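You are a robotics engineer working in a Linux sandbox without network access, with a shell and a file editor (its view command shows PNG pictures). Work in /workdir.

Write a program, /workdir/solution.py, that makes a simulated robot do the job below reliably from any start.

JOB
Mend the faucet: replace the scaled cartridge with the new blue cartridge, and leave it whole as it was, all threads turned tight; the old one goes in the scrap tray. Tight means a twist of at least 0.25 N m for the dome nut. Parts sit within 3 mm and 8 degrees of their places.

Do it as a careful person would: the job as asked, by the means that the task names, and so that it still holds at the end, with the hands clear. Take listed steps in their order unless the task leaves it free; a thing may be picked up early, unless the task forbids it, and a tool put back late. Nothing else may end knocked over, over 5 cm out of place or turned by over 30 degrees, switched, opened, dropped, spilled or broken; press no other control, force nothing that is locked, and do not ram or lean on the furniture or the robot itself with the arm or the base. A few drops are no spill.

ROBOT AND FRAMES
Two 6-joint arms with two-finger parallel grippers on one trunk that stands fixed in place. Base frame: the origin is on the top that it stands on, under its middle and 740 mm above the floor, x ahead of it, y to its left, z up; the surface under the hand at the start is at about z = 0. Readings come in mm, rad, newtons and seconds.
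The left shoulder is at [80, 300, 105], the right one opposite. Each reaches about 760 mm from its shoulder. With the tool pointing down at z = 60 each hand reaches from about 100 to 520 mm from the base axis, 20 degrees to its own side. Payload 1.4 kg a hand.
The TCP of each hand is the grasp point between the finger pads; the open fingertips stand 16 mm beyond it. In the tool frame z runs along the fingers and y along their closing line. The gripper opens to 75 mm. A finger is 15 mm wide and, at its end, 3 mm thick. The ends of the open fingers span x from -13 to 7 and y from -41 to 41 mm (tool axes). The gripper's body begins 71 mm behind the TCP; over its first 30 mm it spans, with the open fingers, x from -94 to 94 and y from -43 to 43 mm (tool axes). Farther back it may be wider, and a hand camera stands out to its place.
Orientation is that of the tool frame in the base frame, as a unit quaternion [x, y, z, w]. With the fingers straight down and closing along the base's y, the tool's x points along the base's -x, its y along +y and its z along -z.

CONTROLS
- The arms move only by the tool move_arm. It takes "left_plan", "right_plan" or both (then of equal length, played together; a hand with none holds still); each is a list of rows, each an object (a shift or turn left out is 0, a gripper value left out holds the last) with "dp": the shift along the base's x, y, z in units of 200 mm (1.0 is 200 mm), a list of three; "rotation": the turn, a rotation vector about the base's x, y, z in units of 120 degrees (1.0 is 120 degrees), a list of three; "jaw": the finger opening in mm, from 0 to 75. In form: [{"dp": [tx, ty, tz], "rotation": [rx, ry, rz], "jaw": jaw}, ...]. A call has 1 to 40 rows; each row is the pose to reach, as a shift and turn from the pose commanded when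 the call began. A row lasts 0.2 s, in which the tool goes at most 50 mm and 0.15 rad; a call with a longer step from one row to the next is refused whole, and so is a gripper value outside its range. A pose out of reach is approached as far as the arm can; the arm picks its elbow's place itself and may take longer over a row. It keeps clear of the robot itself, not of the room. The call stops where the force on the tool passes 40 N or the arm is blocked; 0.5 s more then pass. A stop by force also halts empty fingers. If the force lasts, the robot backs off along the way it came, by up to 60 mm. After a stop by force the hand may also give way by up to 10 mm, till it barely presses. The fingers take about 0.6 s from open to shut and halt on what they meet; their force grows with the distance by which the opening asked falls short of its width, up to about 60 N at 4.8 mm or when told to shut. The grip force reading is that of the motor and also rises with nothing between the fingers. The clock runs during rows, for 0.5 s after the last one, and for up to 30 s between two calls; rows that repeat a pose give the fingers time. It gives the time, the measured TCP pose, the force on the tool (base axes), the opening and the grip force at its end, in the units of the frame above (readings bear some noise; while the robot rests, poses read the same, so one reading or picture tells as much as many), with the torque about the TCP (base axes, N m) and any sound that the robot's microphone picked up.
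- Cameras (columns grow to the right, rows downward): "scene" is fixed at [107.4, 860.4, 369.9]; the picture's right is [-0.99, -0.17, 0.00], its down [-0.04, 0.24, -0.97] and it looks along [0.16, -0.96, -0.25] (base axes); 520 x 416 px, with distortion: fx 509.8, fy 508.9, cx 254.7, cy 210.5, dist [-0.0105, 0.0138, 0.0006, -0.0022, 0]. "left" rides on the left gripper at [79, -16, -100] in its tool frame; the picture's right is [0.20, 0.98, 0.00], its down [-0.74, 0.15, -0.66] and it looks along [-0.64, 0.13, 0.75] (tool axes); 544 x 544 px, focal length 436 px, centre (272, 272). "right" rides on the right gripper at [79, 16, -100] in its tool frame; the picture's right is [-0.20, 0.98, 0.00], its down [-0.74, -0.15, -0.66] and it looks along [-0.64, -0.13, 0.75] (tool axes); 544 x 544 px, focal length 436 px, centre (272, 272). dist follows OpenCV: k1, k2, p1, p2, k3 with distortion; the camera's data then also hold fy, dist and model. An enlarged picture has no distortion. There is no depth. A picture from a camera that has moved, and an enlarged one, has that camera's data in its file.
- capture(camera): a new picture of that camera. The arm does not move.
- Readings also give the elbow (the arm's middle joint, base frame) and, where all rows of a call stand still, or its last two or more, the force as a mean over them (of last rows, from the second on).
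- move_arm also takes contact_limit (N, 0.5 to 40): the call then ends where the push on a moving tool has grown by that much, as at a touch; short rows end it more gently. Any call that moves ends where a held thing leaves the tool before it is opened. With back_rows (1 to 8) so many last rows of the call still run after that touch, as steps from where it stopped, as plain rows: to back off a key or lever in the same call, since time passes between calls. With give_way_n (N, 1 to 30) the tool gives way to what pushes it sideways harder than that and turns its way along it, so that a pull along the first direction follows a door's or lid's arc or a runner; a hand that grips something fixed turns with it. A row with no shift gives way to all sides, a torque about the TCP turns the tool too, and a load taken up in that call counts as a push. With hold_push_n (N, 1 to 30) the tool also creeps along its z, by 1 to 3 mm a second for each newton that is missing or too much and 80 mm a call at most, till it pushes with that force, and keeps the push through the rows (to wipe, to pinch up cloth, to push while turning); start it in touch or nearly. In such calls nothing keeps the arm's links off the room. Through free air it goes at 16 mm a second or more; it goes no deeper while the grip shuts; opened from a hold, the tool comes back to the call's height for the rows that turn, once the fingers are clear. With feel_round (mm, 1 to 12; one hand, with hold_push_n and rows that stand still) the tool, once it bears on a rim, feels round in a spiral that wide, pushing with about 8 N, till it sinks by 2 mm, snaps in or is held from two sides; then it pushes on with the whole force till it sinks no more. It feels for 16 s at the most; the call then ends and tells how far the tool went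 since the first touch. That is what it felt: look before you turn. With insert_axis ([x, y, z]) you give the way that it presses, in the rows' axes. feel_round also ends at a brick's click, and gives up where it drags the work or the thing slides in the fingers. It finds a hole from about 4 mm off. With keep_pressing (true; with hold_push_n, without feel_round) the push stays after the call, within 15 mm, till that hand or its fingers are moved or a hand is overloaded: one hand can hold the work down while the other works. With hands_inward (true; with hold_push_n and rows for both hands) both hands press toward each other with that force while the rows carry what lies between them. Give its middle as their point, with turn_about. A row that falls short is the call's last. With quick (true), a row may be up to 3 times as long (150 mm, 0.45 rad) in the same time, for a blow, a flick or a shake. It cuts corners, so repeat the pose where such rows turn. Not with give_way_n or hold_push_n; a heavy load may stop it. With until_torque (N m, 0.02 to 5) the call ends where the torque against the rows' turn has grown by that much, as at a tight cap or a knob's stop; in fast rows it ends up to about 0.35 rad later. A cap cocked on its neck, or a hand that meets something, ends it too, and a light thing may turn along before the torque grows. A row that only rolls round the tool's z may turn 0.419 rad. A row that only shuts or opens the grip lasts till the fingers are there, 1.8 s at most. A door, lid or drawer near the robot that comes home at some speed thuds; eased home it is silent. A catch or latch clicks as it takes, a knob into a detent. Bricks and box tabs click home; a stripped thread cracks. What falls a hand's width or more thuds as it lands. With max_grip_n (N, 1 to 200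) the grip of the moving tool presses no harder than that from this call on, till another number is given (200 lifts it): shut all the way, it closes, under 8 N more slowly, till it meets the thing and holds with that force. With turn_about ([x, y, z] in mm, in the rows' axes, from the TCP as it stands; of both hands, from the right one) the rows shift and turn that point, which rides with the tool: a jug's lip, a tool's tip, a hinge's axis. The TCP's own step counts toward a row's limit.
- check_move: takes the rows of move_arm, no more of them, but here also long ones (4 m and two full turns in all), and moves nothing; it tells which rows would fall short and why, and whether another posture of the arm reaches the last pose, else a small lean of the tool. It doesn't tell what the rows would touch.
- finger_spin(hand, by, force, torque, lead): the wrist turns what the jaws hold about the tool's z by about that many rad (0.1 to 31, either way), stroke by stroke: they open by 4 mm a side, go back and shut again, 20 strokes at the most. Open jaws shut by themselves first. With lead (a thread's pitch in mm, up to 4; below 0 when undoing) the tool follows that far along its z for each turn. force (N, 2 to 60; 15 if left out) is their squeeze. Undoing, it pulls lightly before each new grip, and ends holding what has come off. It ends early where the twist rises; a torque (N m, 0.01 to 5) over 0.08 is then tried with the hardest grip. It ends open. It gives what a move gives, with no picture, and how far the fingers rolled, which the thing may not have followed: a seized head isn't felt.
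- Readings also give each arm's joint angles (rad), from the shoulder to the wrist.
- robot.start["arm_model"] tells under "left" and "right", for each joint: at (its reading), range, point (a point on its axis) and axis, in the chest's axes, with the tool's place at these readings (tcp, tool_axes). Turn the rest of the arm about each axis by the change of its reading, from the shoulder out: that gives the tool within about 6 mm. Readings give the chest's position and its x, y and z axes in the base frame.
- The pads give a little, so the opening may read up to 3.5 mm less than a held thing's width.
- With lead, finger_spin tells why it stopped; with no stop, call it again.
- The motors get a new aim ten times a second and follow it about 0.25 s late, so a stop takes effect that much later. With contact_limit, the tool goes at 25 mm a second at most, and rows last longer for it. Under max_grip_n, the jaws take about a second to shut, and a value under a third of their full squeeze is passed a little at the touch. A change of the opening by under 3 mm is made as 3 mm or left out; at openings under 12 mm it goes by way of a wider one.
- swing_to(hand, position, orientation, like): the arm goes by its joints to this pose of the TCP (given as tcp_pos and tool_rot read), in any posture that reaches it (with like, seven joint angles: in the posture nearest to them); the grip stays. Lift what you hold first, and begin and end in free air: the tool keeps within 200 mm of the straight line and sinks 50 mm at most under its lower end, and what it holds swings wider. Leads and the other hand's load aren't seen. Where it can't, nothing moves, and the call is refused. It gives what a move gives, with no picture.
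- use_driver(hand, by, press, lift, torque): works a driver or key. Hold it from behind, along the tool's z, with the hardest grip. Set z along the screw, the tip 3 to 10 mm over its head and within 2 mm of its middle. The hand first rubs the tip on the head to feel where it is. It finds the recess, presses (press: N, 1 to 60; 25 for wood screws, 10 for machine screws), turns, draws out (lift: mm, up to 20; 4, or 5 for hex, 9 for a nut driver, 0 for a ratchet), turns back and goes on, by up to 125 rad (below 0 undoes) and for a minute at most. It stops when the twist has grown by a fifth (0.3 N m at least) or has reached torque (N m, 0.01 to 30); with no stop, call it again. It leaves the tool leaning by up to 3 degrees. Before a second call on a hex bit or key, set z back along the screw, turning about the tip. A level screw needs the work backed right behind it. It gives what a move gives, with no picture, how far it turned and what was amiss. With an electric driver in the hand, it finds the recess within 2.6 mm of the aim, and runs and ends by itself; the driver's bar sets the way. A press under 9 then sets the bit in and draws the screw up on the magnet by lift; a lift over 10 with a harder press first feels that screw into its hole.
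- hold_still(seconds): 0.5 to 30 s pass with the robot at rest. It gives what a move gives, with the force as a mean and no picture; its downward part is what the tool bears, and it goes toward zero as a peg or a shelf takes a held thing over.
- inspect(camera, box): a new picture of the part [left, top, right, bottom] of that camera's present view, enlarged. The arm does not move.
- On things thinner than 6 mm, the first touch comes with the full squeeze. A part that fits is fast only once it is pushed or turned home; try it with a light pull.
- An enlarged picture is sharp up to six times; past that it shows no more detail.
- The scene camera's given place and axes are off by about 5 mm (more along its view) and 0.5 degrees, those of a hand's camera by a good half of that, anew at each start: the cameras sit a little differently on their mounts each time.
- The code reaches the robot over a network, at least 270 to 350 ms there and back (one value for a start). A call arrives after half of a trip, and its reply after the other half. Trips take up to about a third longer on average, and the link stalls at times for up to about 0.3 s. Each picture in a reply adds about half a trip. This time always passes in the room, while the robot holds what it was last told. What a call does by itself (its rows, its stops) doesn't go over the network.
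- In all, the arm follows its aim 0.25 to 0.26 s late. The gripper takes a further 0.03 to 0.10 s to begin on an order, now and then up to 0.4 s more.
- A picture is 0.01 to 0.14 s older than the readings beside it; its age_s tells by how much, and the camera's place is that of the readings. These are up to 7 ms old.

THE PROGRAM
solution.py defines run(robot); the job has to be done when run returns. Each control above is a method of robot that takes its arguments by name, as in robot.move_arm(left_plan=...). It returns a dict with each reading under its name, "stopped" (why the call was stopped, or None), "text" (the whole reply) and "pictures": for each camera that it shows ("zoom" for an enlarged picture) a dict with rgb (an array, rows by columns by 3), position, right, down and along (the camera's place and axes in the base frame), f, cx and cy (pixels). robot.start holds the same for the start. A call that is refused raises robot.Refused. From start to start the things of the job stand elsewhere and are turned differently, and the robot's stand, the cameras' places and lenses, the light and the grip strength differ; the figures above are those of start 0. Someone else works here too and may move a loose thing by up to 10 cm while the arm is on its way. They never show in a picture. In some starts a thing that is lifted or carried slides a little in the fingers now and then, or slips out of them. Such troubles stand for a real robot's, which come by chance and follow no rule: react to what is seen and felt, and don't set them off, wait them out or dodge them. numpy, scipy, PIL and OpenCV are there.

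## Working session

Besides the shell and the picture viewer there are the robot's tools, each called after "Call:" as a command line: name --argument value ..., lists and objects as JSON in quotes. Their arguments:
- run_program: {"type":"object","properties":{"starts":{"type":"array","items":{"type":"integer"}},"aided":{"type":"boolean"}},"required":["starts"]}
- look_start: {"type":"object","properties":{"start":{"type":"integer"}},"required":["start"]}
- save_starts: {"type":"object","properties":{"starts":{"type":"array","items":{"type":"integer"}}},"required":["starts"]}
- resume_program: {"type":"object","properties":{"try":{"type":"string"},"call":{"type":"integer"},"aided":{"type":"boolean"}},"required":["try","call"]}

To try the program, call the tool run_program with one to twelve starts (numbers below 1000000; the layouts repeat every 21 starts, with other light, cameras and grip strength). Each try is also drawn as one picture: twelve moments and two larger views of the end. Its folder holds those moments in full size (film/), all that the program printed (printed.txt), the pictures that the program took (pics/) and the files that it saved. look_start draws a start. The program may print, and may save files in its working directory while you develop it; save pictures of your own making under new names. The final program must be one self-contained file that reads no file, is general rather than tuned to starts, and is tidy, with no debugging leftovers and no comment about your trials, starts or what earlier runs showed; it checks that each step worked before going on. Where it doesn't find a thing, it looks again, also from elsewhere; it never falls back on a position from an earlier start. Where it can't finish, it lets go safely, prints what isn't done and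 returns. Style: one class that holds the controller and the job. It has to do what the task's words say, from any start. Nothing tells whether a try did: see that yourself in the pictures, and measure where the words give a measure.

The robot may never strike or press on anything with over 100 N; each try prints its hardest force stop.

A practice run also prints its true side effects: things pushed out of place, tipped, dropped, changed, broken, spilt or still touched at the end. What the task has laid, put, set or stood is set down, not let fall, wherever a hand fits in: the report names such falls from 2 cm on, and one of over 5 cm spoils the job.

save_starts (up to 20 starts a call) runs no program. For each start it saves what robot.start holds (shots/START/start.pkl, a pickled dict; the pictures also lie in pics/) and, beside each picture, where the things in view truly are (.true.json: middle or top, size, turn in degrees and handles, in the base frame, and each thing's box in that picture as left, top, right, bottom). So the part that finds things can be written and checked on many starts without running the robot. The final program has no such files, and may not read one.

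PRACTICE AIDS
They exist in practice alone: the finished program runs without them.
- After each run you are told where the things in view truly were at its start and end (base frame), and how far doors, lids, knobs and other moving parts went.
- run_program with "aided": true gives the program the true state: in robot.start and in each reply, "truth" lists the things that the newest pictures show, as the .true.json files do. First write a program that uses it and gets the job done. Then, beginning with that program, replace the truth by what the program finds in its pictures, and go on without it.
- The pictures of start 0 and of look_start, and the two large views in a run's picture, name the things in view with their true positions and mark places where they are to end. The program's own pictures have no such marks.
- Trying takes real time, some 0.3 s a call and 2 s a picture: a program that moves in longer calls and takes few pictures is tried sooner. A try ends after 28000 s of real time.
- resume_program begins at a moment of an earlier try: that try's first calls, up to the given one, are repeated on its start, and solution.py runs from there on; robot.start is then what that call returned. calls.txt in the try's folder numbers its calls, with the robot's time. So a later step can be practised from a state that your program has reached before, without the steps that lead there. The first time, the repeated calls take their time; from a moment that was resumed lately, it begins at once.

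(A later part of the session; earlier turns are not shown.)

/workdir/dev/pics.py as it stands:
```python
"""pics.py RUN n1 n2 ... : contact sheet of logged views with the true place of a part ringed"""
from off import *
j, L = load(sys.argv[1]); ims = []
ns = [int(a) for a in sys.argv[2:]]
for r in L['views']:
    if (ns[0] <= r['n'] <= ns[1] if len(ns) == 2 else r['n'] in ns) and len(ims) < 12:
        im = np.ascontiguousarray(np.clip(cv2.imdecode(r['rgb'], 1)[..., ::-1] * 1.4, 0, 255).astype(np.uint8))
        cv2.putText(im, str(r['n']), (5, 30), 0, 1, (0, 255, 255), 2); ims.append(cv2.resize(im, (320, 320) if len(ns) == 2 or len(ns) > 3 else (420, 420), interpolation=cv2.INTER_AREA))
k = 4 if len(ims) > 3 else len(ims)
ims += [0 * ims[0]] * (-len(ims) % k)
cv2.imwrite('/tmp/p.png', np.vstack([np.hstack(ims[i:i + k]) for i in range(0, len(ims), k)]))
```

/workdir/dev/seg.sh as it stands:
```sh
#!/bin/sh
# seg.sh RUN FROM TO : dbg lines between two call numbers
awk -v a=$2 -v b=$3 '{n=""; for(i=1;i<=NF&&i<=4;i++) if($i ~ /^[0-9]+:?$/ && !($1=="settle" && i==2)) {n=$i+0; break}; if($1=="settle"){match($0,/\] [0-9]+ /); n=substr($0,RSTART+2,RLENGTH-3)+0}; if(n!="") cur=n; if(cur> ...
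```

```bash
cd /workdir && dev/seg.sh 048_start24 140 165 | grep -v "room_for" | cut -c1-190; dev/seg.sh 048_start26 97 125 | grep -v "room_for\|sight" | cut -c1-190; cd dev; python pics.py 048_start24 150 168
```

```text
 go 140 l tool [ -0.9 0.1 119.4] yaw -127 tilt 179.7 F [1.7 0.4 0.1] tz -0.08 w 47.9 g 57.2 | true [ 0. 0. 99.] yaw -170 tilt 0 {'until_torque': 0.6} 
 go 141 l tool [ -2. 0.6 119.8] yaw -126 tilt 179.4 F [ -3.6 2.1 -10.1] tz 0.11 w 47.9 g 57.0 | true [ 0. 0. 99.] yaw -170 tilt 0 
 go 142 l tool [ -1.1 -0.1 119.3] yaw -127 tilt 179.6 F [ 1.1 -1. 1.5] tz 0.05 w 47.9 g 57.5 | true [ 0. 0. 99.] yaw -170 tilt 0 
 go 144 l tool [ 1.8 1.3 119.8] yaw 51 tilt 179.4 F [ 1.8 -2. 0.7] tz 0.03 w 69.6 g 0.1 | true [ 0. 0. 99.] yaw -170 tilt 0 
 go 146 l tool [ -1.1 -1.1 119.8] yaw -126 tilt 179.6 F [1.8 0.5 1.6] tz -0.02 w 47.9 g 58.2 | true [ 0. 0. 100.] yaw 10 tilt 0 {'until_torque': 0.6} 
 go 147 l tool [ -2.5 -0.8 126.2] yaw -126 tilt 179.3 F [-1.8 1.5 -3.2] tz 0.06 w 47.9 g 58.5 | true [ 0. 0. 106.] yaw 11 tilt 0 
X unscrew 150: Setback('the dome nut slipped out of the fingers')
> recover 150 t=407.7
 spot 154 dome nut False [(103, 0.42, 0, 0.12, 3426), (78, 0.35, 0, 0.15, 3314)] 
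 spot 156 dome nut False [(35, 0.27, 0, 0.21, 1090), (17, 0.14, 0, 0.28, 672)] 
 spot 158 dome nut False [(87, 0.41, 0, 0.15, 2786), (83, 0.4, 0, 0.14, 2633)] 
 spot 160 dome nut False [(38, 0.33, 0, 0.23, 2532), (36, 0.31, 0, 0.26, 2266)] 
 spot 162 dome nut False [(80, 0.38, 0, 0.21, 1207), (74, 0.37, 0, 0.18, 1174)] 
 spot 164 dome nut False [(94, 0.35, 0, 0.2, 2155), (84, 0.38, 0, 0.16, 2089)] 
 go 97 l tool [ -2.4 -2.8 126.1] yaw -152 tilt 179.7 F [-1.2 1.6 -2.6] tz -0.03 w 48.8 g 59.1 | true [ 0. 0. 107.] yaw 19 tilt 0 
 ! 100 ['stopped in row 6 (left hand): the held thing left the tool; the commanded pose is now the measured one'] [(0.0, 26.3), (0.0, 43.8)]
X unscrew 100: Setback('the dome nut slipped out of the fingers')
> recover 100 t=286.5
 spot 105 dome nut True [(140, 0.61, 0, 0.13, 2220), (108, 0.42, 0, 0.11, 1815)] (([224.1, 1.9, 98.4]), 0, 'err [ 1.4 1.9 -1.6] yaw -86 tilt 8/0')
 spot 107 dome nut True [(98, 0.56, 0, 0.11, 3138), (96, 0.55, 0, 0.12, 3287)] (([224. , -0.7, 98.4]), 0, 'err [ 1.2 -0.7 -1.6] yaw -87 tilt 7/0')
> remove_nut 107 t=299.6
 spot 109 dome nut False [(100, 0.4, 0, 0.11, 1888), (99, 0.4, 0, 0.11, 1863)] 
 spot 111 dome nut True [(124, 0.69, 0, 0.12, 2038), (110, 0.61, 0, 0.14, 2088)] (([223.9, -0.4, 98. ]), 0, 'err [ 1.1 -0.4 -2. ] yaw -87 tilt 9/0')
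 spot 113 dome nut True [(118, 0.68, 0, 0.08, 3676), (114, 0.63, 0, 0.09, 3690)] (([223.4, -2.6, 97.8]), 0, 'err [ 0.5 -2.6 -2.2] yaw -87 tilt 8/0')
> relay 113 t=322.3 dome nut
 grip 115 l dome nut rest 0 fit w48.5 o70 slant 8 to -35 at [223.4 -2.6 97.8]
> pick_up 115 t=330.1 dome nut
 there 117 dome nut True 100 0.42 m0.11 err [ 0.5 -2.6 -2.2] yaw -87 tilt 8/0
 there 119 dome nut True 93 0.40 m0.11 err [ 0.5 -2.6 -2.2] yaw -87 tilt 8/0
 settle 2 [ 0.9 -0.8 -1. ] 124 l tool [ 1. 1.6 118.3] yaw 117 tilt 171.9 F [ 0.9 -2.5 0.6] tz 0.06 w 70.2 g 0.0
```

View /tmp/p.png

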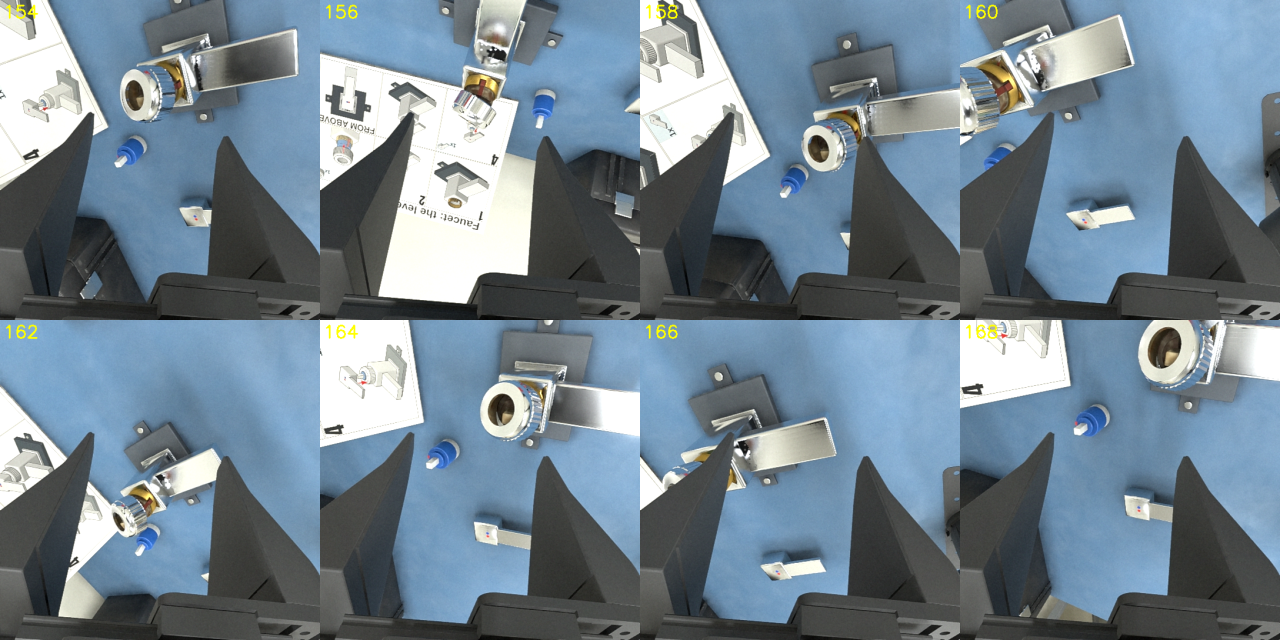

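```bash
cd /workdir && wc -l src/*.py && ls dev && grep -n "    def \|^def \|^class " src/d_job.py src/c_core.py src/b_vis.py src/a_geo.py | awk -F: '{print $1":"$2": "$3}' | sed 's/src\///'
```

```text
  256 src/a_geo.py
  256 src/b_vis.py
  457 src/c_core.py
  740 src/d_job.py
  131 src/z_dbg.py
 1840 total
b1.py
ba0.py
brief.sh
cal0.pkl
core1.py
crop.py
drop.sh
e.py
e1.py
e10.py
e2.py
e3.py
e4.py
e5.py
e6.py
e7.py
e8.py
e9.py
ed.py
ev.py
kin.py
lib0.py
lib1.py
mc.py
off.py
p1.py
p2.py
p3.py
p4.py
p5.py
pics.py
r1.py
r10.py
r11.py
r12.py
r13.py
r14.py
r15.py
r2.py
r3.py
r4.py
r5.py
r6.py
r7.py
r8.py
r9.py
refine.py
resume.py
seg.sh
shape.py
sheet.py
snap.py
sum.py
t1.py
t10.py
t11.py
t12.py
t13.py
t2.py
t3.py
t4.py
t5.py
t6.py
t7.py
t8.py
t9.py
t_drop.py
t_hook.py
vis.py
xs.sh
d_job.py:3:     def make_parts(self)
d_job.py:4:         def part(name, shape, tones, areas, rests, grips=(), balls=(), weight=0, seat=None)
d_job.py:9:         def movable(name, shape, tones, areas, core, turns, widths, fitting, balls, weight, seat)
d_job.py:34:     def rest_of(self, part, P)
d_job.py:38:     def on_faucet(self, P)
d_job.py:41:     def surroundings(self, part, view)
d_job.py:47:     def guesses(self, part, view, others)
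d_job.py:61:     def refine(self, part, view, T, others)
d_job.py:76:     def spot(self, part, view)
d_job.py:100:     def ground(self, view, z=0)
d_job.py:108:     def chart(self, view)
d_job.py:128:     def sweep(self, arm, centre, radius, cells=True)
d_job.py:150:     def search(self, part)
d_job.py:163:     def locate(self, part)
d_job.py:176:     def survey(self)
d_job.py:192:         def all_found(view)
d_job.py:209:     def workable(self, arm, part, P, grip, rise=20)
d_job.py:213:         def postures()
d_job.py:220:     def holds_at(self, part, P, arms, use=None)
d_job.py:226:     def fitting_hold(self, part, P, arms, serves)
d_job.py:230:     def room_for(self, arm, part, grip, rest=0, suits=lambda P
d_job.py:258:     def is_bare(self, arm, point, cells, part)
d_job.py:268:     def place_for(self, arm, part, grips, rest=0)
d_job.py:275:     def gauge(self, view)
d_job.py:283:         def attempt(held)
d_job.py:296:     def seize(self, arm, part, grip)
d_job.py:306:     def carried(self, arm)
d_job.py:309:     def carry(self, arm, P, **options)
d_job.py:313:     def release(self, arm)
d_job.py:319:     def withdraw(self, arm, height=70, **options)
d_job.py:322:     def still_there(self, part, arm)
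d_job.py:331:     def pick_up(self, arm, part, grip)
d_job.py:345:     def relay(self, part, handy, taker)
d_job.py:347:         def suits(P)
d_job.py:358:     def fetch(self, part, serves, arms)
d_job.py:369:     def set_down(self, arm, P)
d_job.py:391:     def take_from_seat(self, arm, part, grip, height)
d_job.py:408:     def hover(self, arm, P)
d_job.py:417:     def enter(self, arm, seat, mouth, depth)
d_job.py:435:     def comes_up(self, arm, T)
d_job.py:443:     def is_home(self, part)
d_job.py:458:     def let_sit(self, part)
d_job.py:469:     def nut_pose(self, rise, roll)
d_job.py:474:     def roll(self)
d_job.py:477:     def stroke(self, rise, start, end, step=7, **options)
d_job.py:483:     def reach_round_nut(self, rise)
d_job.py:495:     def check_nut(self)
d_job.py:500:     def grip_nut(self, rise, roll)
d_job.py:505:     def unscrew(self)
d_job.py:524:     def hook_on(self, x)
d_job.py:530:         def cocked(rise, shift, lean, roll)
d_job.py:543:     def start_thread(self)
d_job.py:556:     def pull_tight(self)
d_job.py:566:     def tighten(self)
d_job.py:582:     def clear_faucet(self, part)
d_job.py:589:     def remove_lever(self)
d_job.py:597:     def remove_nut(self)
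d_job.py:604:     def tray_place(self, arm, grip, rest=0, leans=(0, 12))
d_job.py:611:     def in_tray(self)
d_job.py:615:     def scrap_old(self)
d_job.py:618:         def serves(arm, grip)
d_job.py:645:     def insert_new(self)
d_job.py:659:     def refit_nut(self)
d_job.py:674:     def refit_lever(self)
d_job.py:687:     def free_hands(self)
d_job.py:701:     def recover(self)
d_job.py:708:     def persist(self, step)
d_job.py:720:     def stand_back(self)
d_job.py:725:     def work(self)
c_core.py:28: class Failure(Exception)
c_core.py:32: class Setback(Failure)
c_core.py:36: class FaucetRepair
c_core.py:39:     def __init__(self, robot)
c_core.py:53:     def make_arm(self, hand)
c_core.py:66:     def read(self, arm, name)
c_core.py:69:     def joints(self, arm)
c_core.py:72:     def chain(self, arm, q)
c_core.py:82:     def stand(self, arm, errors)
c_core.py:85:     def true_pose(self, arm, q, way=0, errors=None)
c_core.py:89:     def tool(self, arm)
c_core.py:92:     def eye(self, arm, errors=None)
c_core.py:96:     def foot(self, arm)
c_core.py:99:     def bearing(self, arm, T)
c_core.py:102:     def solve(self, arm, T, q)
c_core.py:113:     def reach(self, arm, T, margin=0.03)
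c_core.py:126:     def reach_leaning(self, arm, T, most=45, margin=0.03)
c_core.py:136:     def scene(self, *without)
c_core.py:143:     def fixtures(self)
c_core.py:146:     def skeleton(self, arm, q)
c_core.py:154:     def clearance(self, arm, q, jaw=None, contact=None)
c_core.py:182:     def aloft(self, arm, q, height, pull_in=0)
c_core.py:187:     def route(self, arm, goal)
c_core.py:206:     def call(self, control, **arguments)
c_core.py:215:     def send(self, arm, aims, jaw=None, **options)
c_core.py:246:     def holds(self, arm, grip)
c_core.py:249:     def lead(self, arm, q, way, force)
c_core.py:254:     def steer(self, arm, path, free=True, push=0, shove=(0, 0, 0), **options)
c_core.py:269:     def follow(self, arm, poses, **options)
c_core.py:275:     def line(self, arm, T, step=10, **options)
c_core.py:281:     def travel(self, arm, goal, **options)
c_core.py:294:     def move(self, arm, T, **options)
c_core.py:300:     def come_down(self, arm, T)
c_core.py:312:     def settle(self, arm, T, tolerance, point=(0, 0, 0))
c_core.py:326:     def grip(self, arm, jaw)
c_core.py:329:     def swing(self, arm, q)
c_core.py:336:     def wake(self, arm)
c_core.py:340:     def park(self, arm, bearing=65)
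c_core.py:346:     def look(self, arm)
c_core.py:356:     def update(self, view)
c_core.py:360:     def viewpoints(self, arm, target, span)
c_core.py:378:     def look_at(self, arm, target, span, choice=0)
c_core.py:387:     def faucet_shape(self)
c_core.py:391:     def in_hand(self, view)
c_core.py:395:     def sight(self, view, doubt=3, guess=None)
c_core.py:409:     def calibrate(self, arm, near)
c_core.py:420:         def misses(x)
c_core.py:432:     def sight_afresh(self, view)
c_core.py:441:     def enlist(self, arm)
b_vis.py:13: def make_view(picture)
b_vis.py:23: def project(view, X)
b_vis.py:27: def rays(view, u)
b_vis.py:31: def on_plane(view, u, z)
b_vis.py:37: def lookup(view, image, u)
b_vis.py:44: def past_fingers(view, mount, jaw)
b_vis.py:56: def render(view, scene, u)
b_vis.py:66: def across(view, T, X, ways)
b_vis.py:73: def visible_edges(view, solids, T, others)
b_vis.py:88: def find_steps(image, u, normal, step, reach)
b_vis.py:103: def align(view, image, edges, T, spread, reaches, prior=None, about=np.eye(4))
b_vis.py:130: def fit(view, solids, T, spread, others=(), reaches=REACHES, about=np.eye(4))
b_vis.py:140: def window(view, solids, T, count)
b_vis.py:147: def depict(view, things, u)
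b_vis.py:153: def compare(view, solids, T, others=())
b_vis.py:167: def blobs(view, mask, bridge=1)
b_vis.py:175: def true_size(view, patch, z)
b_vis.py:181: def guess_by_dots(view, z)
b_vis.py:193: def turned_to_key(view, T)
b_vis.py:201: def coarse_pixels(view)
b_vis.py:206: def find_backdrop(view, others)
b_vis.py:218: def guess_by_patch(view, part, poses, others)
b_vis.py:220:     def coloured(tone)
b_vis.py:241: def fit_mount(picture, hand, jaw)
a_geo.py:20: def pose(p=(0, 0, 0), R=np.eye(3))
a_geo.py:26: def inv(T)
a_geo.py:30: def apply(T, X)
a_geo.py:34: def twist(x)
a_geo.py:38: def untwist(T)
a_geo.py:42: def spin(axis, angle)
a_geo.py:46: def up(height)
a_geo.py:50: def gap(A, B)
a_geo.py:55: def between(A, B, share)
a_geo.py:60: def heading(v)
a_geo.py:64: def tilt(T)
a_geo.py:68: def wrap(angle)
a_geo.py:72: def levelled(T, z=0)
a_geo.py:77: def pointing(p, yaw=0, pitch=0)
a_geo.py:82: def leaned(T, toward, angle)
a_geo.py:95: def box(x0, x1, half_width, z0, z1, top, side=None, fillet=0, y=0)
a_geo.py:100: def disc(r, z0, z1, top, side=None, fillet=0, x=0, y=0, bore=0, sheen=0)
a_geo.py:105: def cartridge_shape(pale, body)
a_geo.py:129: def cast(solids, eye, rays, sky)
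a_geo.py:157: def distance(solids, X)
a_geo.py:169: def round_off(solid, X, out, eye, sky)
a_geo.py:180: def outline(solids, eye, sky, spacing)
a_geo.py:210: def corners(solids)
a_geo.py:219: def grip_across(T, width, use='fit', play=22)
a_geo.py:223: def squared(grip)
a_geo.py:229: def approach(T)
a_geo.py:234: def resting(shape, core, turns)
a_geo.py:240: def nearer_upright(index)
a_geo.py:245: def spare_grips(shape, core, widths, rest, next_rest)
```

```bash
cd /workdir && sed -n 1,420p src/d_job.py
```

```text
    # ------------------------------------------------------------ finding the things

    def make_parts(self):
        def part(name, shape, tones, areas, rests, grips=(), balls=(), weight=0, seat=None):
            return SimpleNamespace(name=name, shape=shape, tones=tones, areas=areas, rests=rests, grips=grips,
                                   balls=np.array(balls, float), weight=weight, seat=seat, seated=False, lost=False,
                                   pose=None, held=None, grip=None, failed=[])

        def movable(name, shape, tones, areas, core, turns, widths, fitting, balls, weight, seat):
            rests = resting(shape, core, turns)
            grips = [list(spare_grips(shape, core, widths, rest, rests[nearer_upright(i)])) for i, rest in enumerate(rests)]
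            return part(name, shape, tones, areas, rests, [fitting + grips[0]] + grips[1:], balls, weight, seat)
        chrome = (-1.0, -0.25)
        hub = [pointing((-14, 0, 24), yaw, pitch) for yaw in (0, 180) for pitch in (20, 28, 5)]
        hub += [pointing((0, 0, 24), yaw, 5) @ spin('x', lean) for yaw in (0, 180) for lean in (12, -12)]
        blade = [(x, y, 12, 13) for x in (-12, 12) for y in (-12, 12)]
        blade += [(x, y, 22, 8) for x in (-35, -58, -82) for y in (-9, 9)]
        self.lever = movable('lever', LEVER, chrome, (500, 5500), (-4, 0, 13), [spin('x', a) for a in (180, 90, -90)],
                             (0, 44, 25.5), [grip_across(T, 44) for T in hub], blade, 2.0, 125)
        rim = [NUT_HOLD._replace(pose=spin('z', yaw) @ NUT_GRIP) for yaw in TURNS]
        self.nut = movable('dome nut', NUT, chrome, (250, 2500), (0, 0, 13), [spin('x', 180)],
                           (48.5, 48.5, 25.5), rim, [(x, y, 13, 14) for x in (-9, 9) for y in (-9, 9)], 1.2, 95)
        stem = [grip_across(spin('z', yaw) @ pointing((-3, 0, 66.5), 0, pitch), 8.5)
                for pitch in (18, 26, 34, 4) for yaw in (0, -90, 90, 180)]
        self.old, self.new = (movable(name, shape, tones, (500, 3000), (0, 0, 25), [],
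                                      (34.5, 34.5, 0), stem, [(0, 0, 17, 20), (0, 0, 30, 19), (0, 0, 55, 10)], 0.8, 78)
                              for name, shape, tones in (('old cartridge', cartridge_shape(SCALE, SCALE), (-1.7, -0.7)),
                                                         ('new cartridge', cartridge_shape(WHITE, BLUE), (0.35, 9))))
        self.tray = part('scrap tray', TRAY, (-9, -1.5), (2500, 25000), [pose()])
        self.lever.seated = self.nut.seated = self.old.seated = True
        self.nut.undone = 0
        self.parts = [self.lever, self.nut, self.old, self.new, self.tray]

    def rest_of(self, part, P):
        """Which of its ways to rest a part at P is nearest to."""
        return int(np.argmax([rest[2, :3] @ P[2, :3] for rest in part.rests]))

    def on_faucet(self, P):
        return P[2, 3] > 60 and np.linalg.norm((P - self.faucet)[:2, 3]) < 40

    def surroundings(self, part, view):
        """The known things that a view may show beside this one; what else it shows becomes its backdrop."""
        others = self.fixtures() + self.scene(part) + self.in_hand(view)
        find_backdrop(view, others)
        return others

    def guesses(self, part, view, others):
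        """Poses worth trying; only a part that was lost sight of may lie other than upright."""
        turns = [spin('z', yaw) for yaw in range(0, 180 if part is self.tray else 360, 15)]
        poses = [turn @ rest for rest in part.rests[:None if part.lost else 1]
                 for turn in turns[:1 if part is self.nut and abs(rest[2, 2]) > 0.5 else None]]
        guesses = list(guess_by_patch(view, part, poses, others))
        if part is self.lever:
            guesses += guess_by_dots(view, 0)
        if part.lost:
            if part is self.nut:
                turns = [turn @ up(25) @ spin('y', lean) @ up(-25) for lean in (5, 20, 36) for turn in turns[::2]]
            guesses += [self.faucet @ up(part.seat + rise) @ turn for rise in (3, 11, 19, 29) for turn in turns]
        return guesses

    def refine(self, part, view, T, others):
        """Fit a part that rests near the pose T, and judge the result."""
        spread = [12, 12, 4, 0.06, 0.06, 0.3] if part.lost else [12, 12, 2, 0.01, 0.01, 0.3]
        rest = part.rests[self.rest_of(part, T)]
        found = fit(view, part.shape, T, spread, others, about=inv(rest))
        found.match = compare(view, part.shape, found.pose, others)
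        foot = found.pose @ inv(rest)
        if part.lost and foot[2, 3] < 4 and tilt(foot) < 7:
            core, ray = (foot @ up(15))[:3, 3], (foot @ up(15) - view.camera)[:3, 3]
            core += ray * (15 - core[2]) * ray[2] / (ray[2] ** 2 + 55 ** 2)
            found.pose = levelled(pose(core, foot[:3, :3])) @ rest
        found.sharp = found.count > 40 and found.share > 0.55 and found.match.mismatch < 0.2
        found.sound = found.sharp and found.match.gain > 120
        return found

    def spot(self, part, view):
        """Find a thing in a view; tells whether it is there."""
        others = self.surroundings(part, view)
        guesses = [(compare(view, part.shape, T, others).gain, T) for T in self.guesses(part, view, others)]
        chosen = []
        for gain, T in sorted(guesses, key=lambda g: -g[0]):
            alike = sum(P[2, :3] @ T[2, :3] > 0.9 and np.linalg.norm((P - T)[:3, 3]) < 60 for P in chosen)
            if gain > 0 and alike < 3 and len(chosen) < 10:
                chosen.append(T)
        fits = [self.refine(part, view, T, others) for T in chosen + ([] if part.pose is None else [part.pose])]
        best = max((f for f in fits if f.sound), key=lambda f: f.match.gain * f.share, default=None)
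        if best is not None and part is self.new and self.rest_of(part, best.pose) == 0:
            T = turned_to_key(view, best.pose)
            best = None if T is None else self.refine(part, view, T, others)
        if best is None or not best.sound or best.match.in_view < 0.5:
            return False
        if part.pose is not None and np.linalg.norm((best.pose - part.pose)[:3, 3]) > 15:
            part.failed = []
        part.pose = T = best.pose
        if part is self.nut and abs(T[2, 2]) > 0.5:
            toward = heading(T[:3, 2]) if abs(T[2, 2]) < 0.98 else self.bearing(self.arm, T)
            part.pose = T @ spin('z', heading(spin('z', toward)[:3, 0] @ T[:3, :3]))
        return True

    def ground(self, view, z=0):
        """Pixels of the map's cells at this level, and which of them no known thing hides."""
        X = apply(inv(view.camera), GRID + (0, 0, z))
        u = project(view, X)
        shown = lookup(view, view.tone, u)[1] & (X[..., 2] > 0) & (np.linalg.norm(X, axis=2) < 700)
        shown[shown] = depict(view, self.scene() + self.in_hand(view) + POLE, u[shown])[0] > X[shown][:, 2]
        return u, shown

    def chart(self, view):
        """Note where this view shows bare table, and where the leaflet, which leans back like a heap.

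        Away from the arms and the faucet, any large area that has not been seen bare counts as a block.
        """
        u, shown = self.ground(view)
        tone, light = lookup(view, view.tone, u)[0], lookup(view, view.rgb[..., 0], u)[0]
        bare = shown & (np.abs(tone) < 0.17)
        if bare.any():
            self.clear |= bare
            self.paper |= shown & (tone < -0.25) & (light > 1.6 * np.median(light[bare]))
        sheet = cv2.morphologyEx((self.paper & ~self.clear).astype(np.uint8), cv2.MORPH_CLOSE, np.ones((5, 5)))
        sheet = cv2.morphologyEx(sheet, cv2.MORPH_OPEN, np.ones((9, 9)))
        self.heap = np.minimum(1.4 * CELL * cv2.distanceTransform(sheet, cv2.DIST_L2, 5), 270)
        centres = [self.faucet[:3, 3]] + [self.foot(arm) for arm in self.arms]
        near = np.linalg.norm(GRID[:, :, None] - centres, axis=3).min(2) < 320
        block = cv2.morphologyEx((~(self.clear | near | (sheet > 0))).astype(np.uint8), cv2.MORPH_OPEN, np.ones((15, 15)))
        self.to_block = CELL * np.minimum(cv2.distanceTransform(1 - block, cv2.DIST_L2, 5) - 1, 100)
        return shown, bare

    def sweep(self, arm, centre, radius, cells=True):
        """Views that cover these cells of the table round a centre, nearest first, each taken when it is asked for."""
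        away = np.linalg.norm(GRID[..., :2] - centre[:2], axis=2)
        in_reach = np.linalg.norm(GRID - self.foot(arm), axis=2) < 620
        todo = cells & (away < radius) & (GRID[..., 0] > -60) & in_reach
        for T, solids in self.fixtures() + [(self.faucet, BODY)]:
            todo &= distance(solids, apply(inv(T), GRID.reshape(-1, 3))).reshape(todo.shape) > 15
        for _ in range(10):
            todo &= self.heap == 0
            worth = cv2.erode(todo.astype(np.uint8), np.ones((3, 3))) > 0
            if not worth.any():
                break
            density = cv2.blur(worth.astype(np.float32), (19, 19))
            target = GRID[np.unravel_index(np.argmax(worth * (density - away / 400 + 2)), todo.shape)]
            todo &= np.linalg.norm(GRID - target, axis=2) > 50
            view = self.look_at(arm, target, 380)
            if view is not None:
                self.chart(view)
                shown = self.ground(view)[1] & self.ground(view, 60)[1]
                todo &= cv2.erode(shown.astype(np.uint8), np.ones((5, 5))) == 0
                yield view

    def search(self, part):
        """Views of where a thing was last seen, then of the table round about, with one arm and the other."""
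        last = part.pose[:3, 3] * (1, 1, 0) + (0, 0, 90 if self.on_faucet(part.pose) else 25)
        far = np.linalg.norm(last - self.foot(self.arm)) > 520
        loaded = [arm for arm in self.arms if arm.load is not None]
        for radius, spans in ((200, (270, 330)), (420, ())):
            for arm in loaded or ((self.helper, self.arm) if far else (self.arm, self.helper)):
                self.enlist(arm)
                for choice, span in enumerate(spans):
                    yield from filter(None, [self.look_at(arm, last, span, choice)])
                    part.lost = part is not self.tray
                yield from self.sweep(arm, last, radius)

    def locate(self, part):
        """Find a loose thing; unless it is where it was, a second look from close by has to bear that out."""
        before = part.pose
        for view in self.search(part):
            if self.spot(part, view):
                close = None
                if part.lost or np.linalg.norm((part.pose - before)[:3, 3]) > 30:
                    list(self.sweep(view.arm, part.pose[:3, 3], 200, self.to_block < 0))
                    close = self.look_at(view.arm, apply(part.pose, corners(part.shape).mean(0)), 240, 1)
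                if close is None or self.spot(part, close):
                    return
        raise Failure(f'the {part.name} is not to be found')

    def survey(self):
        """Find the faucet, calibrate the nearer arm on it, and find the other things and the free table."""
        for arm in self.arms:
            self.wake(arm)
        for arm, x, y in [(arm, x, y) for x, y in ((270, 60), (270, 200), (160, 0), (400, 0)) for arm in self.arms]:
            view = self.look_at(arm, (x, y * arm.side, 100), 300)
            if view is not None and self.sight_afresh(view):
                break
        else:
            raise Failure('the faucet is not to be seen')
        if self.faucet[1, 3] < -20:
            self.arm, self.helper = self.helper, self.arm
        self.enlist(self.arm)
        self.anchored = True
        self.helper.sights.clear()

        def all_found(view):
            return all([part.pose is not None or self.spot(part, view) for part in (self.new, self.tray)])
        for view in self.sweep(self.arm, self.faucet[:3, 3], 230):
            all_found(view)
        for radius in (400, 600):
            for arm in (self.arm, self.helper):
                if self.new.pose is None or self.tray.pose is None:
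                    self.enlist(arm)
                    any(map(all_found, self.sweep(arm, self.faucet[:3, 3], radius)))
        for part in (self.new, self.tray):
            if part.pose is None:
                raise Failure(f'the {part.name} is not to be found')
            arm = min((a for a in self.arms if a.sights), key=lambda a: np.linalg.norm(part.pose[:3, 3] - self.foot(a)))
            list(self.sweep(arm, part.pose[:3, 3], 170, self.to_block < 0))

    # ------------------------------------------------------------ handling

    def workable(self, arm, part, P, grip, rise=20):
        """Whether the arm can get to the part at P with this grip, and raise it straight by so much."""
        above, behind, T = approach(P @ grip.pose)

        def postures():
            yield self.reach(arm, T, 0.06)
            yield self.reach(arm, up(rise) @ T, 0.04)
            yield self.reach_leaning(arm, behind, 30)
            yield self.reach_leaning(arm, above)
        return all(q is not None and self.clearance(arm, q, grip.opening, contact=part) > 6 for q in postures())

    def holds_at(self, part, P, arms, use=None):
        """The arms and grips with which the part can be taken from P, the best first."""
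        return ((arm, grip) for arm in arms for grip in part.grips[self.rest_of(part, P)]
                if use in (None, grip.use) and not any(grip is failed for failed in part.failed)
                and self.workable(arm, part, P, grip, 42 if self.on_faucet(P) else 20))

    def fitting_hold(self, part, P, arms, serves):
        """An arm and a grip that take the upright part from P and serve at its goal too, or None."""
        return next((hold for hold in self.holds_at(part, P, arms, 'fit') if serves(*hold)), None)

    def room_for(self, arm, part, grip, rest=0, suits=lambda P: True, taker=None):
        """A pose to set the part down at, on bare table near the faucet and away from other things, or None."""
        taker, grip = taker or arm, squared(grip) if part is self.nut else grip
        room = CELL * cv2.distanceTransform((self.clear & (self.heap == 0)).astype(np.uint8), cv2.DIST_L2, 5)
        for T, solids in self.scene(part) + self.fixtures():
            room = np.minimum(room, distance(solids, apply(inv(T), GRID.reshape(-1, 3) + (0, 0, 5))).reshape(room.shape))
        strain = sum((np.linalg.norm(GRID - self.foot(a), axis=2) - 280) ** 2 for a in (arm, taker))
        score = np.minimum(room, 150) - 0.2 * np.linalg.norm(GRID - self.faucet[:3, 3], axis=2) - strain / 700
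        balls = apply(part.rests[rest], part.balls[:, :3])
        middle = pose(-balls.mean(0) * (1, 1, 0))
        extent = 25 + np.linalg.norm(apply(middle, balls)[:, :2], axis=1).max()
        score[room < extent] = -np.inf
        for point in self.bad_places:
            score[np.linalg.norm(GRID - point, axis=2) < 45] = -np.inf
        for _ in range(25):
            cell = np.unravel_index(score.argmax(), score.shape)
            if score[cell] == -np.inf:
                break
            away = np.linalg.norm(GRID - GRID[cell], axis=2)
            score[away < 35] = -np.inf
            handy = pose(GRID[cell]) @ spin('z', self.bearing(taker, pose(GRID[cell])))
            places = [handy @ spin('z', yaw) @ middle @ part.rests[rest] for yaw in TURNS]
            P = next((P for P in places if self.workable(arm, part, P, grip, 25) and suits(P)), None)
            if P is not None and (arm.load is not None or self.is_bare(arm, GRID[cell], away < extent, part)):
                if self.workable(arm, part, P, grip, 25):
                    return P
        return None

    def is_bare(self, arm, point, cells, part):
        """Look whether these cells of the map are bare table, but for the part itself."""
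        self.enlist(arm)
        view = self.look_at(arm, point, 300)
        if view is None:
            return False
        cells = cells & (distance(part.shape, apply(inv(part.pose), GRID.reshape(-1, 3))).reshape(cells.shape) > 25)
        shown, bare = (x[cells] for x in self.chart(view))
        return shown.sum() >= 0.7 * len(shown) and bare.sum() >= 0.95 * shown.sum()

    def place_for(self, arm, part, grips, rest=0):
        for grip in grips:
            place = self.room_for(arm, part, grip, rest)
            if place is not None:
                return place
        raise Failure(f'there is no room to set the {part.name} down')

    def gauge(self, view):
        """Measure how the part lies in the fingers, in whose plane it may have slid or turned; tells if it could."""
        part, tool, others = view.arm.load, view.camera @ inv(self.eye(view.arm)), self.scene()
        self.surroundings(part, view)
        if part is self.nut:
            return True
        spread = [2.5, 1, 2.5, 0.006, 0.025, 0.012]

        def attempt(held):
            return fit(view, part.shape, tool @ held, spread, others, (20, *REACHES), inv(held))
        found = attempt(part.held)
        if found.share < 0.7:
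            slides = [pose((x, 0, z)) @ spin('y', angle) @ part.held
                      for x in (-5, 0, 5) for z in (-3, 3, 9) for angle in range(-36, 37, 9)]
            slides.sort(key=lambda held: -compare(view, part.shape, tool @ held, others).gain)
            found = max([found, *map(attempt, slides[:5])], key=lambda f: f.count * f.share * (1.3 if f is found else 1))
        if found.count < 30 or found.share < 0.35:
            return False
        part.held = inv(tool) @ found.pose
        return True

    def seize(self, arm, part, grip):
        """Shut the fingers, which centres the part between them, and note how it is held."""
        self.grip(arm, 0)
        if not self.holds(arm, grip):
            raise Setback(f'the fingers did not get hold of the {part.name}')
        slid = untwist(inv(self.tool(arm)) @ part.pose @ grip.pose) * (1, 0, 1, 0, 1, 0)
        part.grip = squared(grip) if part is self.nut else grip
        arm.load, part.held = part, twist(slid) @ inv(part.grip.pose)
        part.seated, part.lost, part.failed = False, False, []

    def carried(self, arm):
        return self.tool(arm) @ arm.load.held

    def carry(self, arm, P, **options):
        """Move the held part along a straight line to the pose P."""
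        return self.line(arm, P @ inv(arm.load.held), **options)

    def release(self, arm):
        part, arm.load = arm.load, None
        part.pose = self.faucet @ up(part.seat) if part.seated else self.tool(arm) @ part.held
        self.steer(arm, [self.joints(arm)], free=False)
        self.grip(arm, part.grip.opening)

    def withdraw(self, arm, height=70, **options):
        self.line(arm, up(height) @ self.tool(arm), step=15, **options)

    def still_there(self, part, arm):
        """Look again at a thing that the hand is close to; tells whether it is about where it was, or hidden."""
        view, before = self.look(arm), part.pose
        found = self.refine(part, view, before, self.surroundings(part, view))
        if found.sharp:
            part.pose = found.pose
        fair = found.count > 35 or found.match.in_view < 0.3 or found.match.mismatch < 0.1 and found.match.gain > 0
        return fair and np.linalg.norm((found.pose - before)[:3, 3]) < 18

    def pick_up(self, arm, part, grip):
        """Take a loose part, watching on the way down that it is still where it was."""
        self.enlist(arm)
        part.failed.append(grip)
        self.move(arm, approach(part.pose @ grip.pose)[0], jaw=grip.opening)
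        for stage in (1, 2):
            if not self.still_there(part, arm):
                raise Setback(f'the {part.name} is not where it was')
            self.line(arm, approach(part.pose @ grip.pose)[stage], step=8)
        self.settle(arm, part.pose @ grip.pose, 1.8)
        self.seize(arm, part, grip)
        self.gauge(self.look(arm))
        self.withdraw(arm, 70)

    def relay(self, part, handy, taker):
        """Set a loose part down anew: a quarter turn nearer to upright, or else where the next step can be made."""
        def suits(P):
            return any(self.holds_at(part, P, [taker], 'turn')) if self.rest_of(part, P) else handy(P)
        rest, arms = self.rest_of(part, part.pose), (self.arm, self.helper)
        for goal, arm in product(dict.fromkeys([nearer_upright(rest), rest]), arms):
            for _, grip in islice(self.holds_at(part, part.pose, [arm], None if goal == rest else 'turn'), 5):
                place = self.room_for(arm, part, grip, goal, suits, taker)
                if place is not None and self.workable(arm, part, part.pose, grip):
                    self.pick_up(arm, part, grip)
                    return self.set_down(arm, place)
        raise Failure(f'the {part.name} lies where no hand can take it')

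    def fetch(self, part, serves, arms):
        """Pick a part up with a grip that serves at its goal, first turning or shifting it if need be."""
        for _ in range(7):
            self.locate(part)
            hold = self.fitting_hold(part, part.pose, arms, serves)
            if hold is not None:
                self.pick_up(hold[0], part, hold[1])
                return hold[0]
            self.relay(part, lambda P: self.fitting_hold(part, P, arms, serves), arms[0])
        raise Failure(f'the {part.name} cannot be brought into a handy position')

    def set_down(self, arm, P):
        """Stand the held part at P: lower it till the table takes it, and let go."""
        part = arm.load
        self.move(arm, up(60) @ P @ inv(part.held))
        self.bad_places.append(P[:3, 3] * (1, 1, 0))
        self.gauge(self.look(arm))
        self.carry(arm, up(14) @ P, step=12)
        self.settle(arm, up(14) @ P @ inv(part.held), 5)
        lag = self.carried(arm)[2, 3] - P[2, 3] - 14
        for depth in (-5, -10, -15, -20):
            self.carry(arm, up(depth) @ P, step=4, free=False)
            if self.carried(arm)[2, 3] - P[2, 3] - depth > np.clip(lag, -1, 2) + 3:
                break
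        if self.carried(arm)[2, 3] > P[2, 3] + 15:
            raise Setback(f'the {part.name} does not get down to its place')
        self.bad_places.pop()
        self.release(arm)
        index = self.rest_of(part, P)
        part.pose, part.lost = levelled(part.pose @ inv(part.rests[index])) @ part.rests[index], index > 0
        for station in approach(self.tool(arm))[1::-1]:
            self.line(arm, station)

    def take_from_seat(self, arm, part, grip, height):
        """Pull the lever or the cartridge straight up and off the faucet."""
        self.enlist(arm)
        self.move(arm, part.pose @ grip.pose @ up(-55), jaw=grip.opening)
        self.sight(self.look(arm))
        self.line(arm, part.pose @ grip.pose, step=8)
        self.sight(self.look(arm))
        self.settle(arm, part.pose @ grip.pose, 1.5)
        self.seize(arm, part, grip)
        for pull in (0, 10, 20):
            self.carry(arm, up(height) @ part.pose, step=4, free=False, push=-pull)
            if self.carried(arm)[2, 3] > part.seat + height - 12:
                return self.withdraw(arm, 22)
        part.seated = True
        self.release(arm)
        raise Setback(f'the {part.name} does not come off')

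    def hover(self, arm, P):
        """Bring the held part to P over the faucet, and measure both afresh there."""
        self.carry(arm, P, step=6)
        self.come_down(arm, P @ inv(arm.load.held))
        view = self.look(arm)
        if not self.gauge(view) or np.linalg.norm(untwist(arm.load.held @ arm.load.grip.pose)[3:]) > 0.2:
            raise Setback(f'the {arm.load.name} has shifted in the fingers')
        self.sight(view)

    def enter(self, arm, seat, mouth, depth):
        """Lower the held part by some depth into a mouth that lies so high over its seat, trying round about.

        Returns the seat as the part has found it.
```

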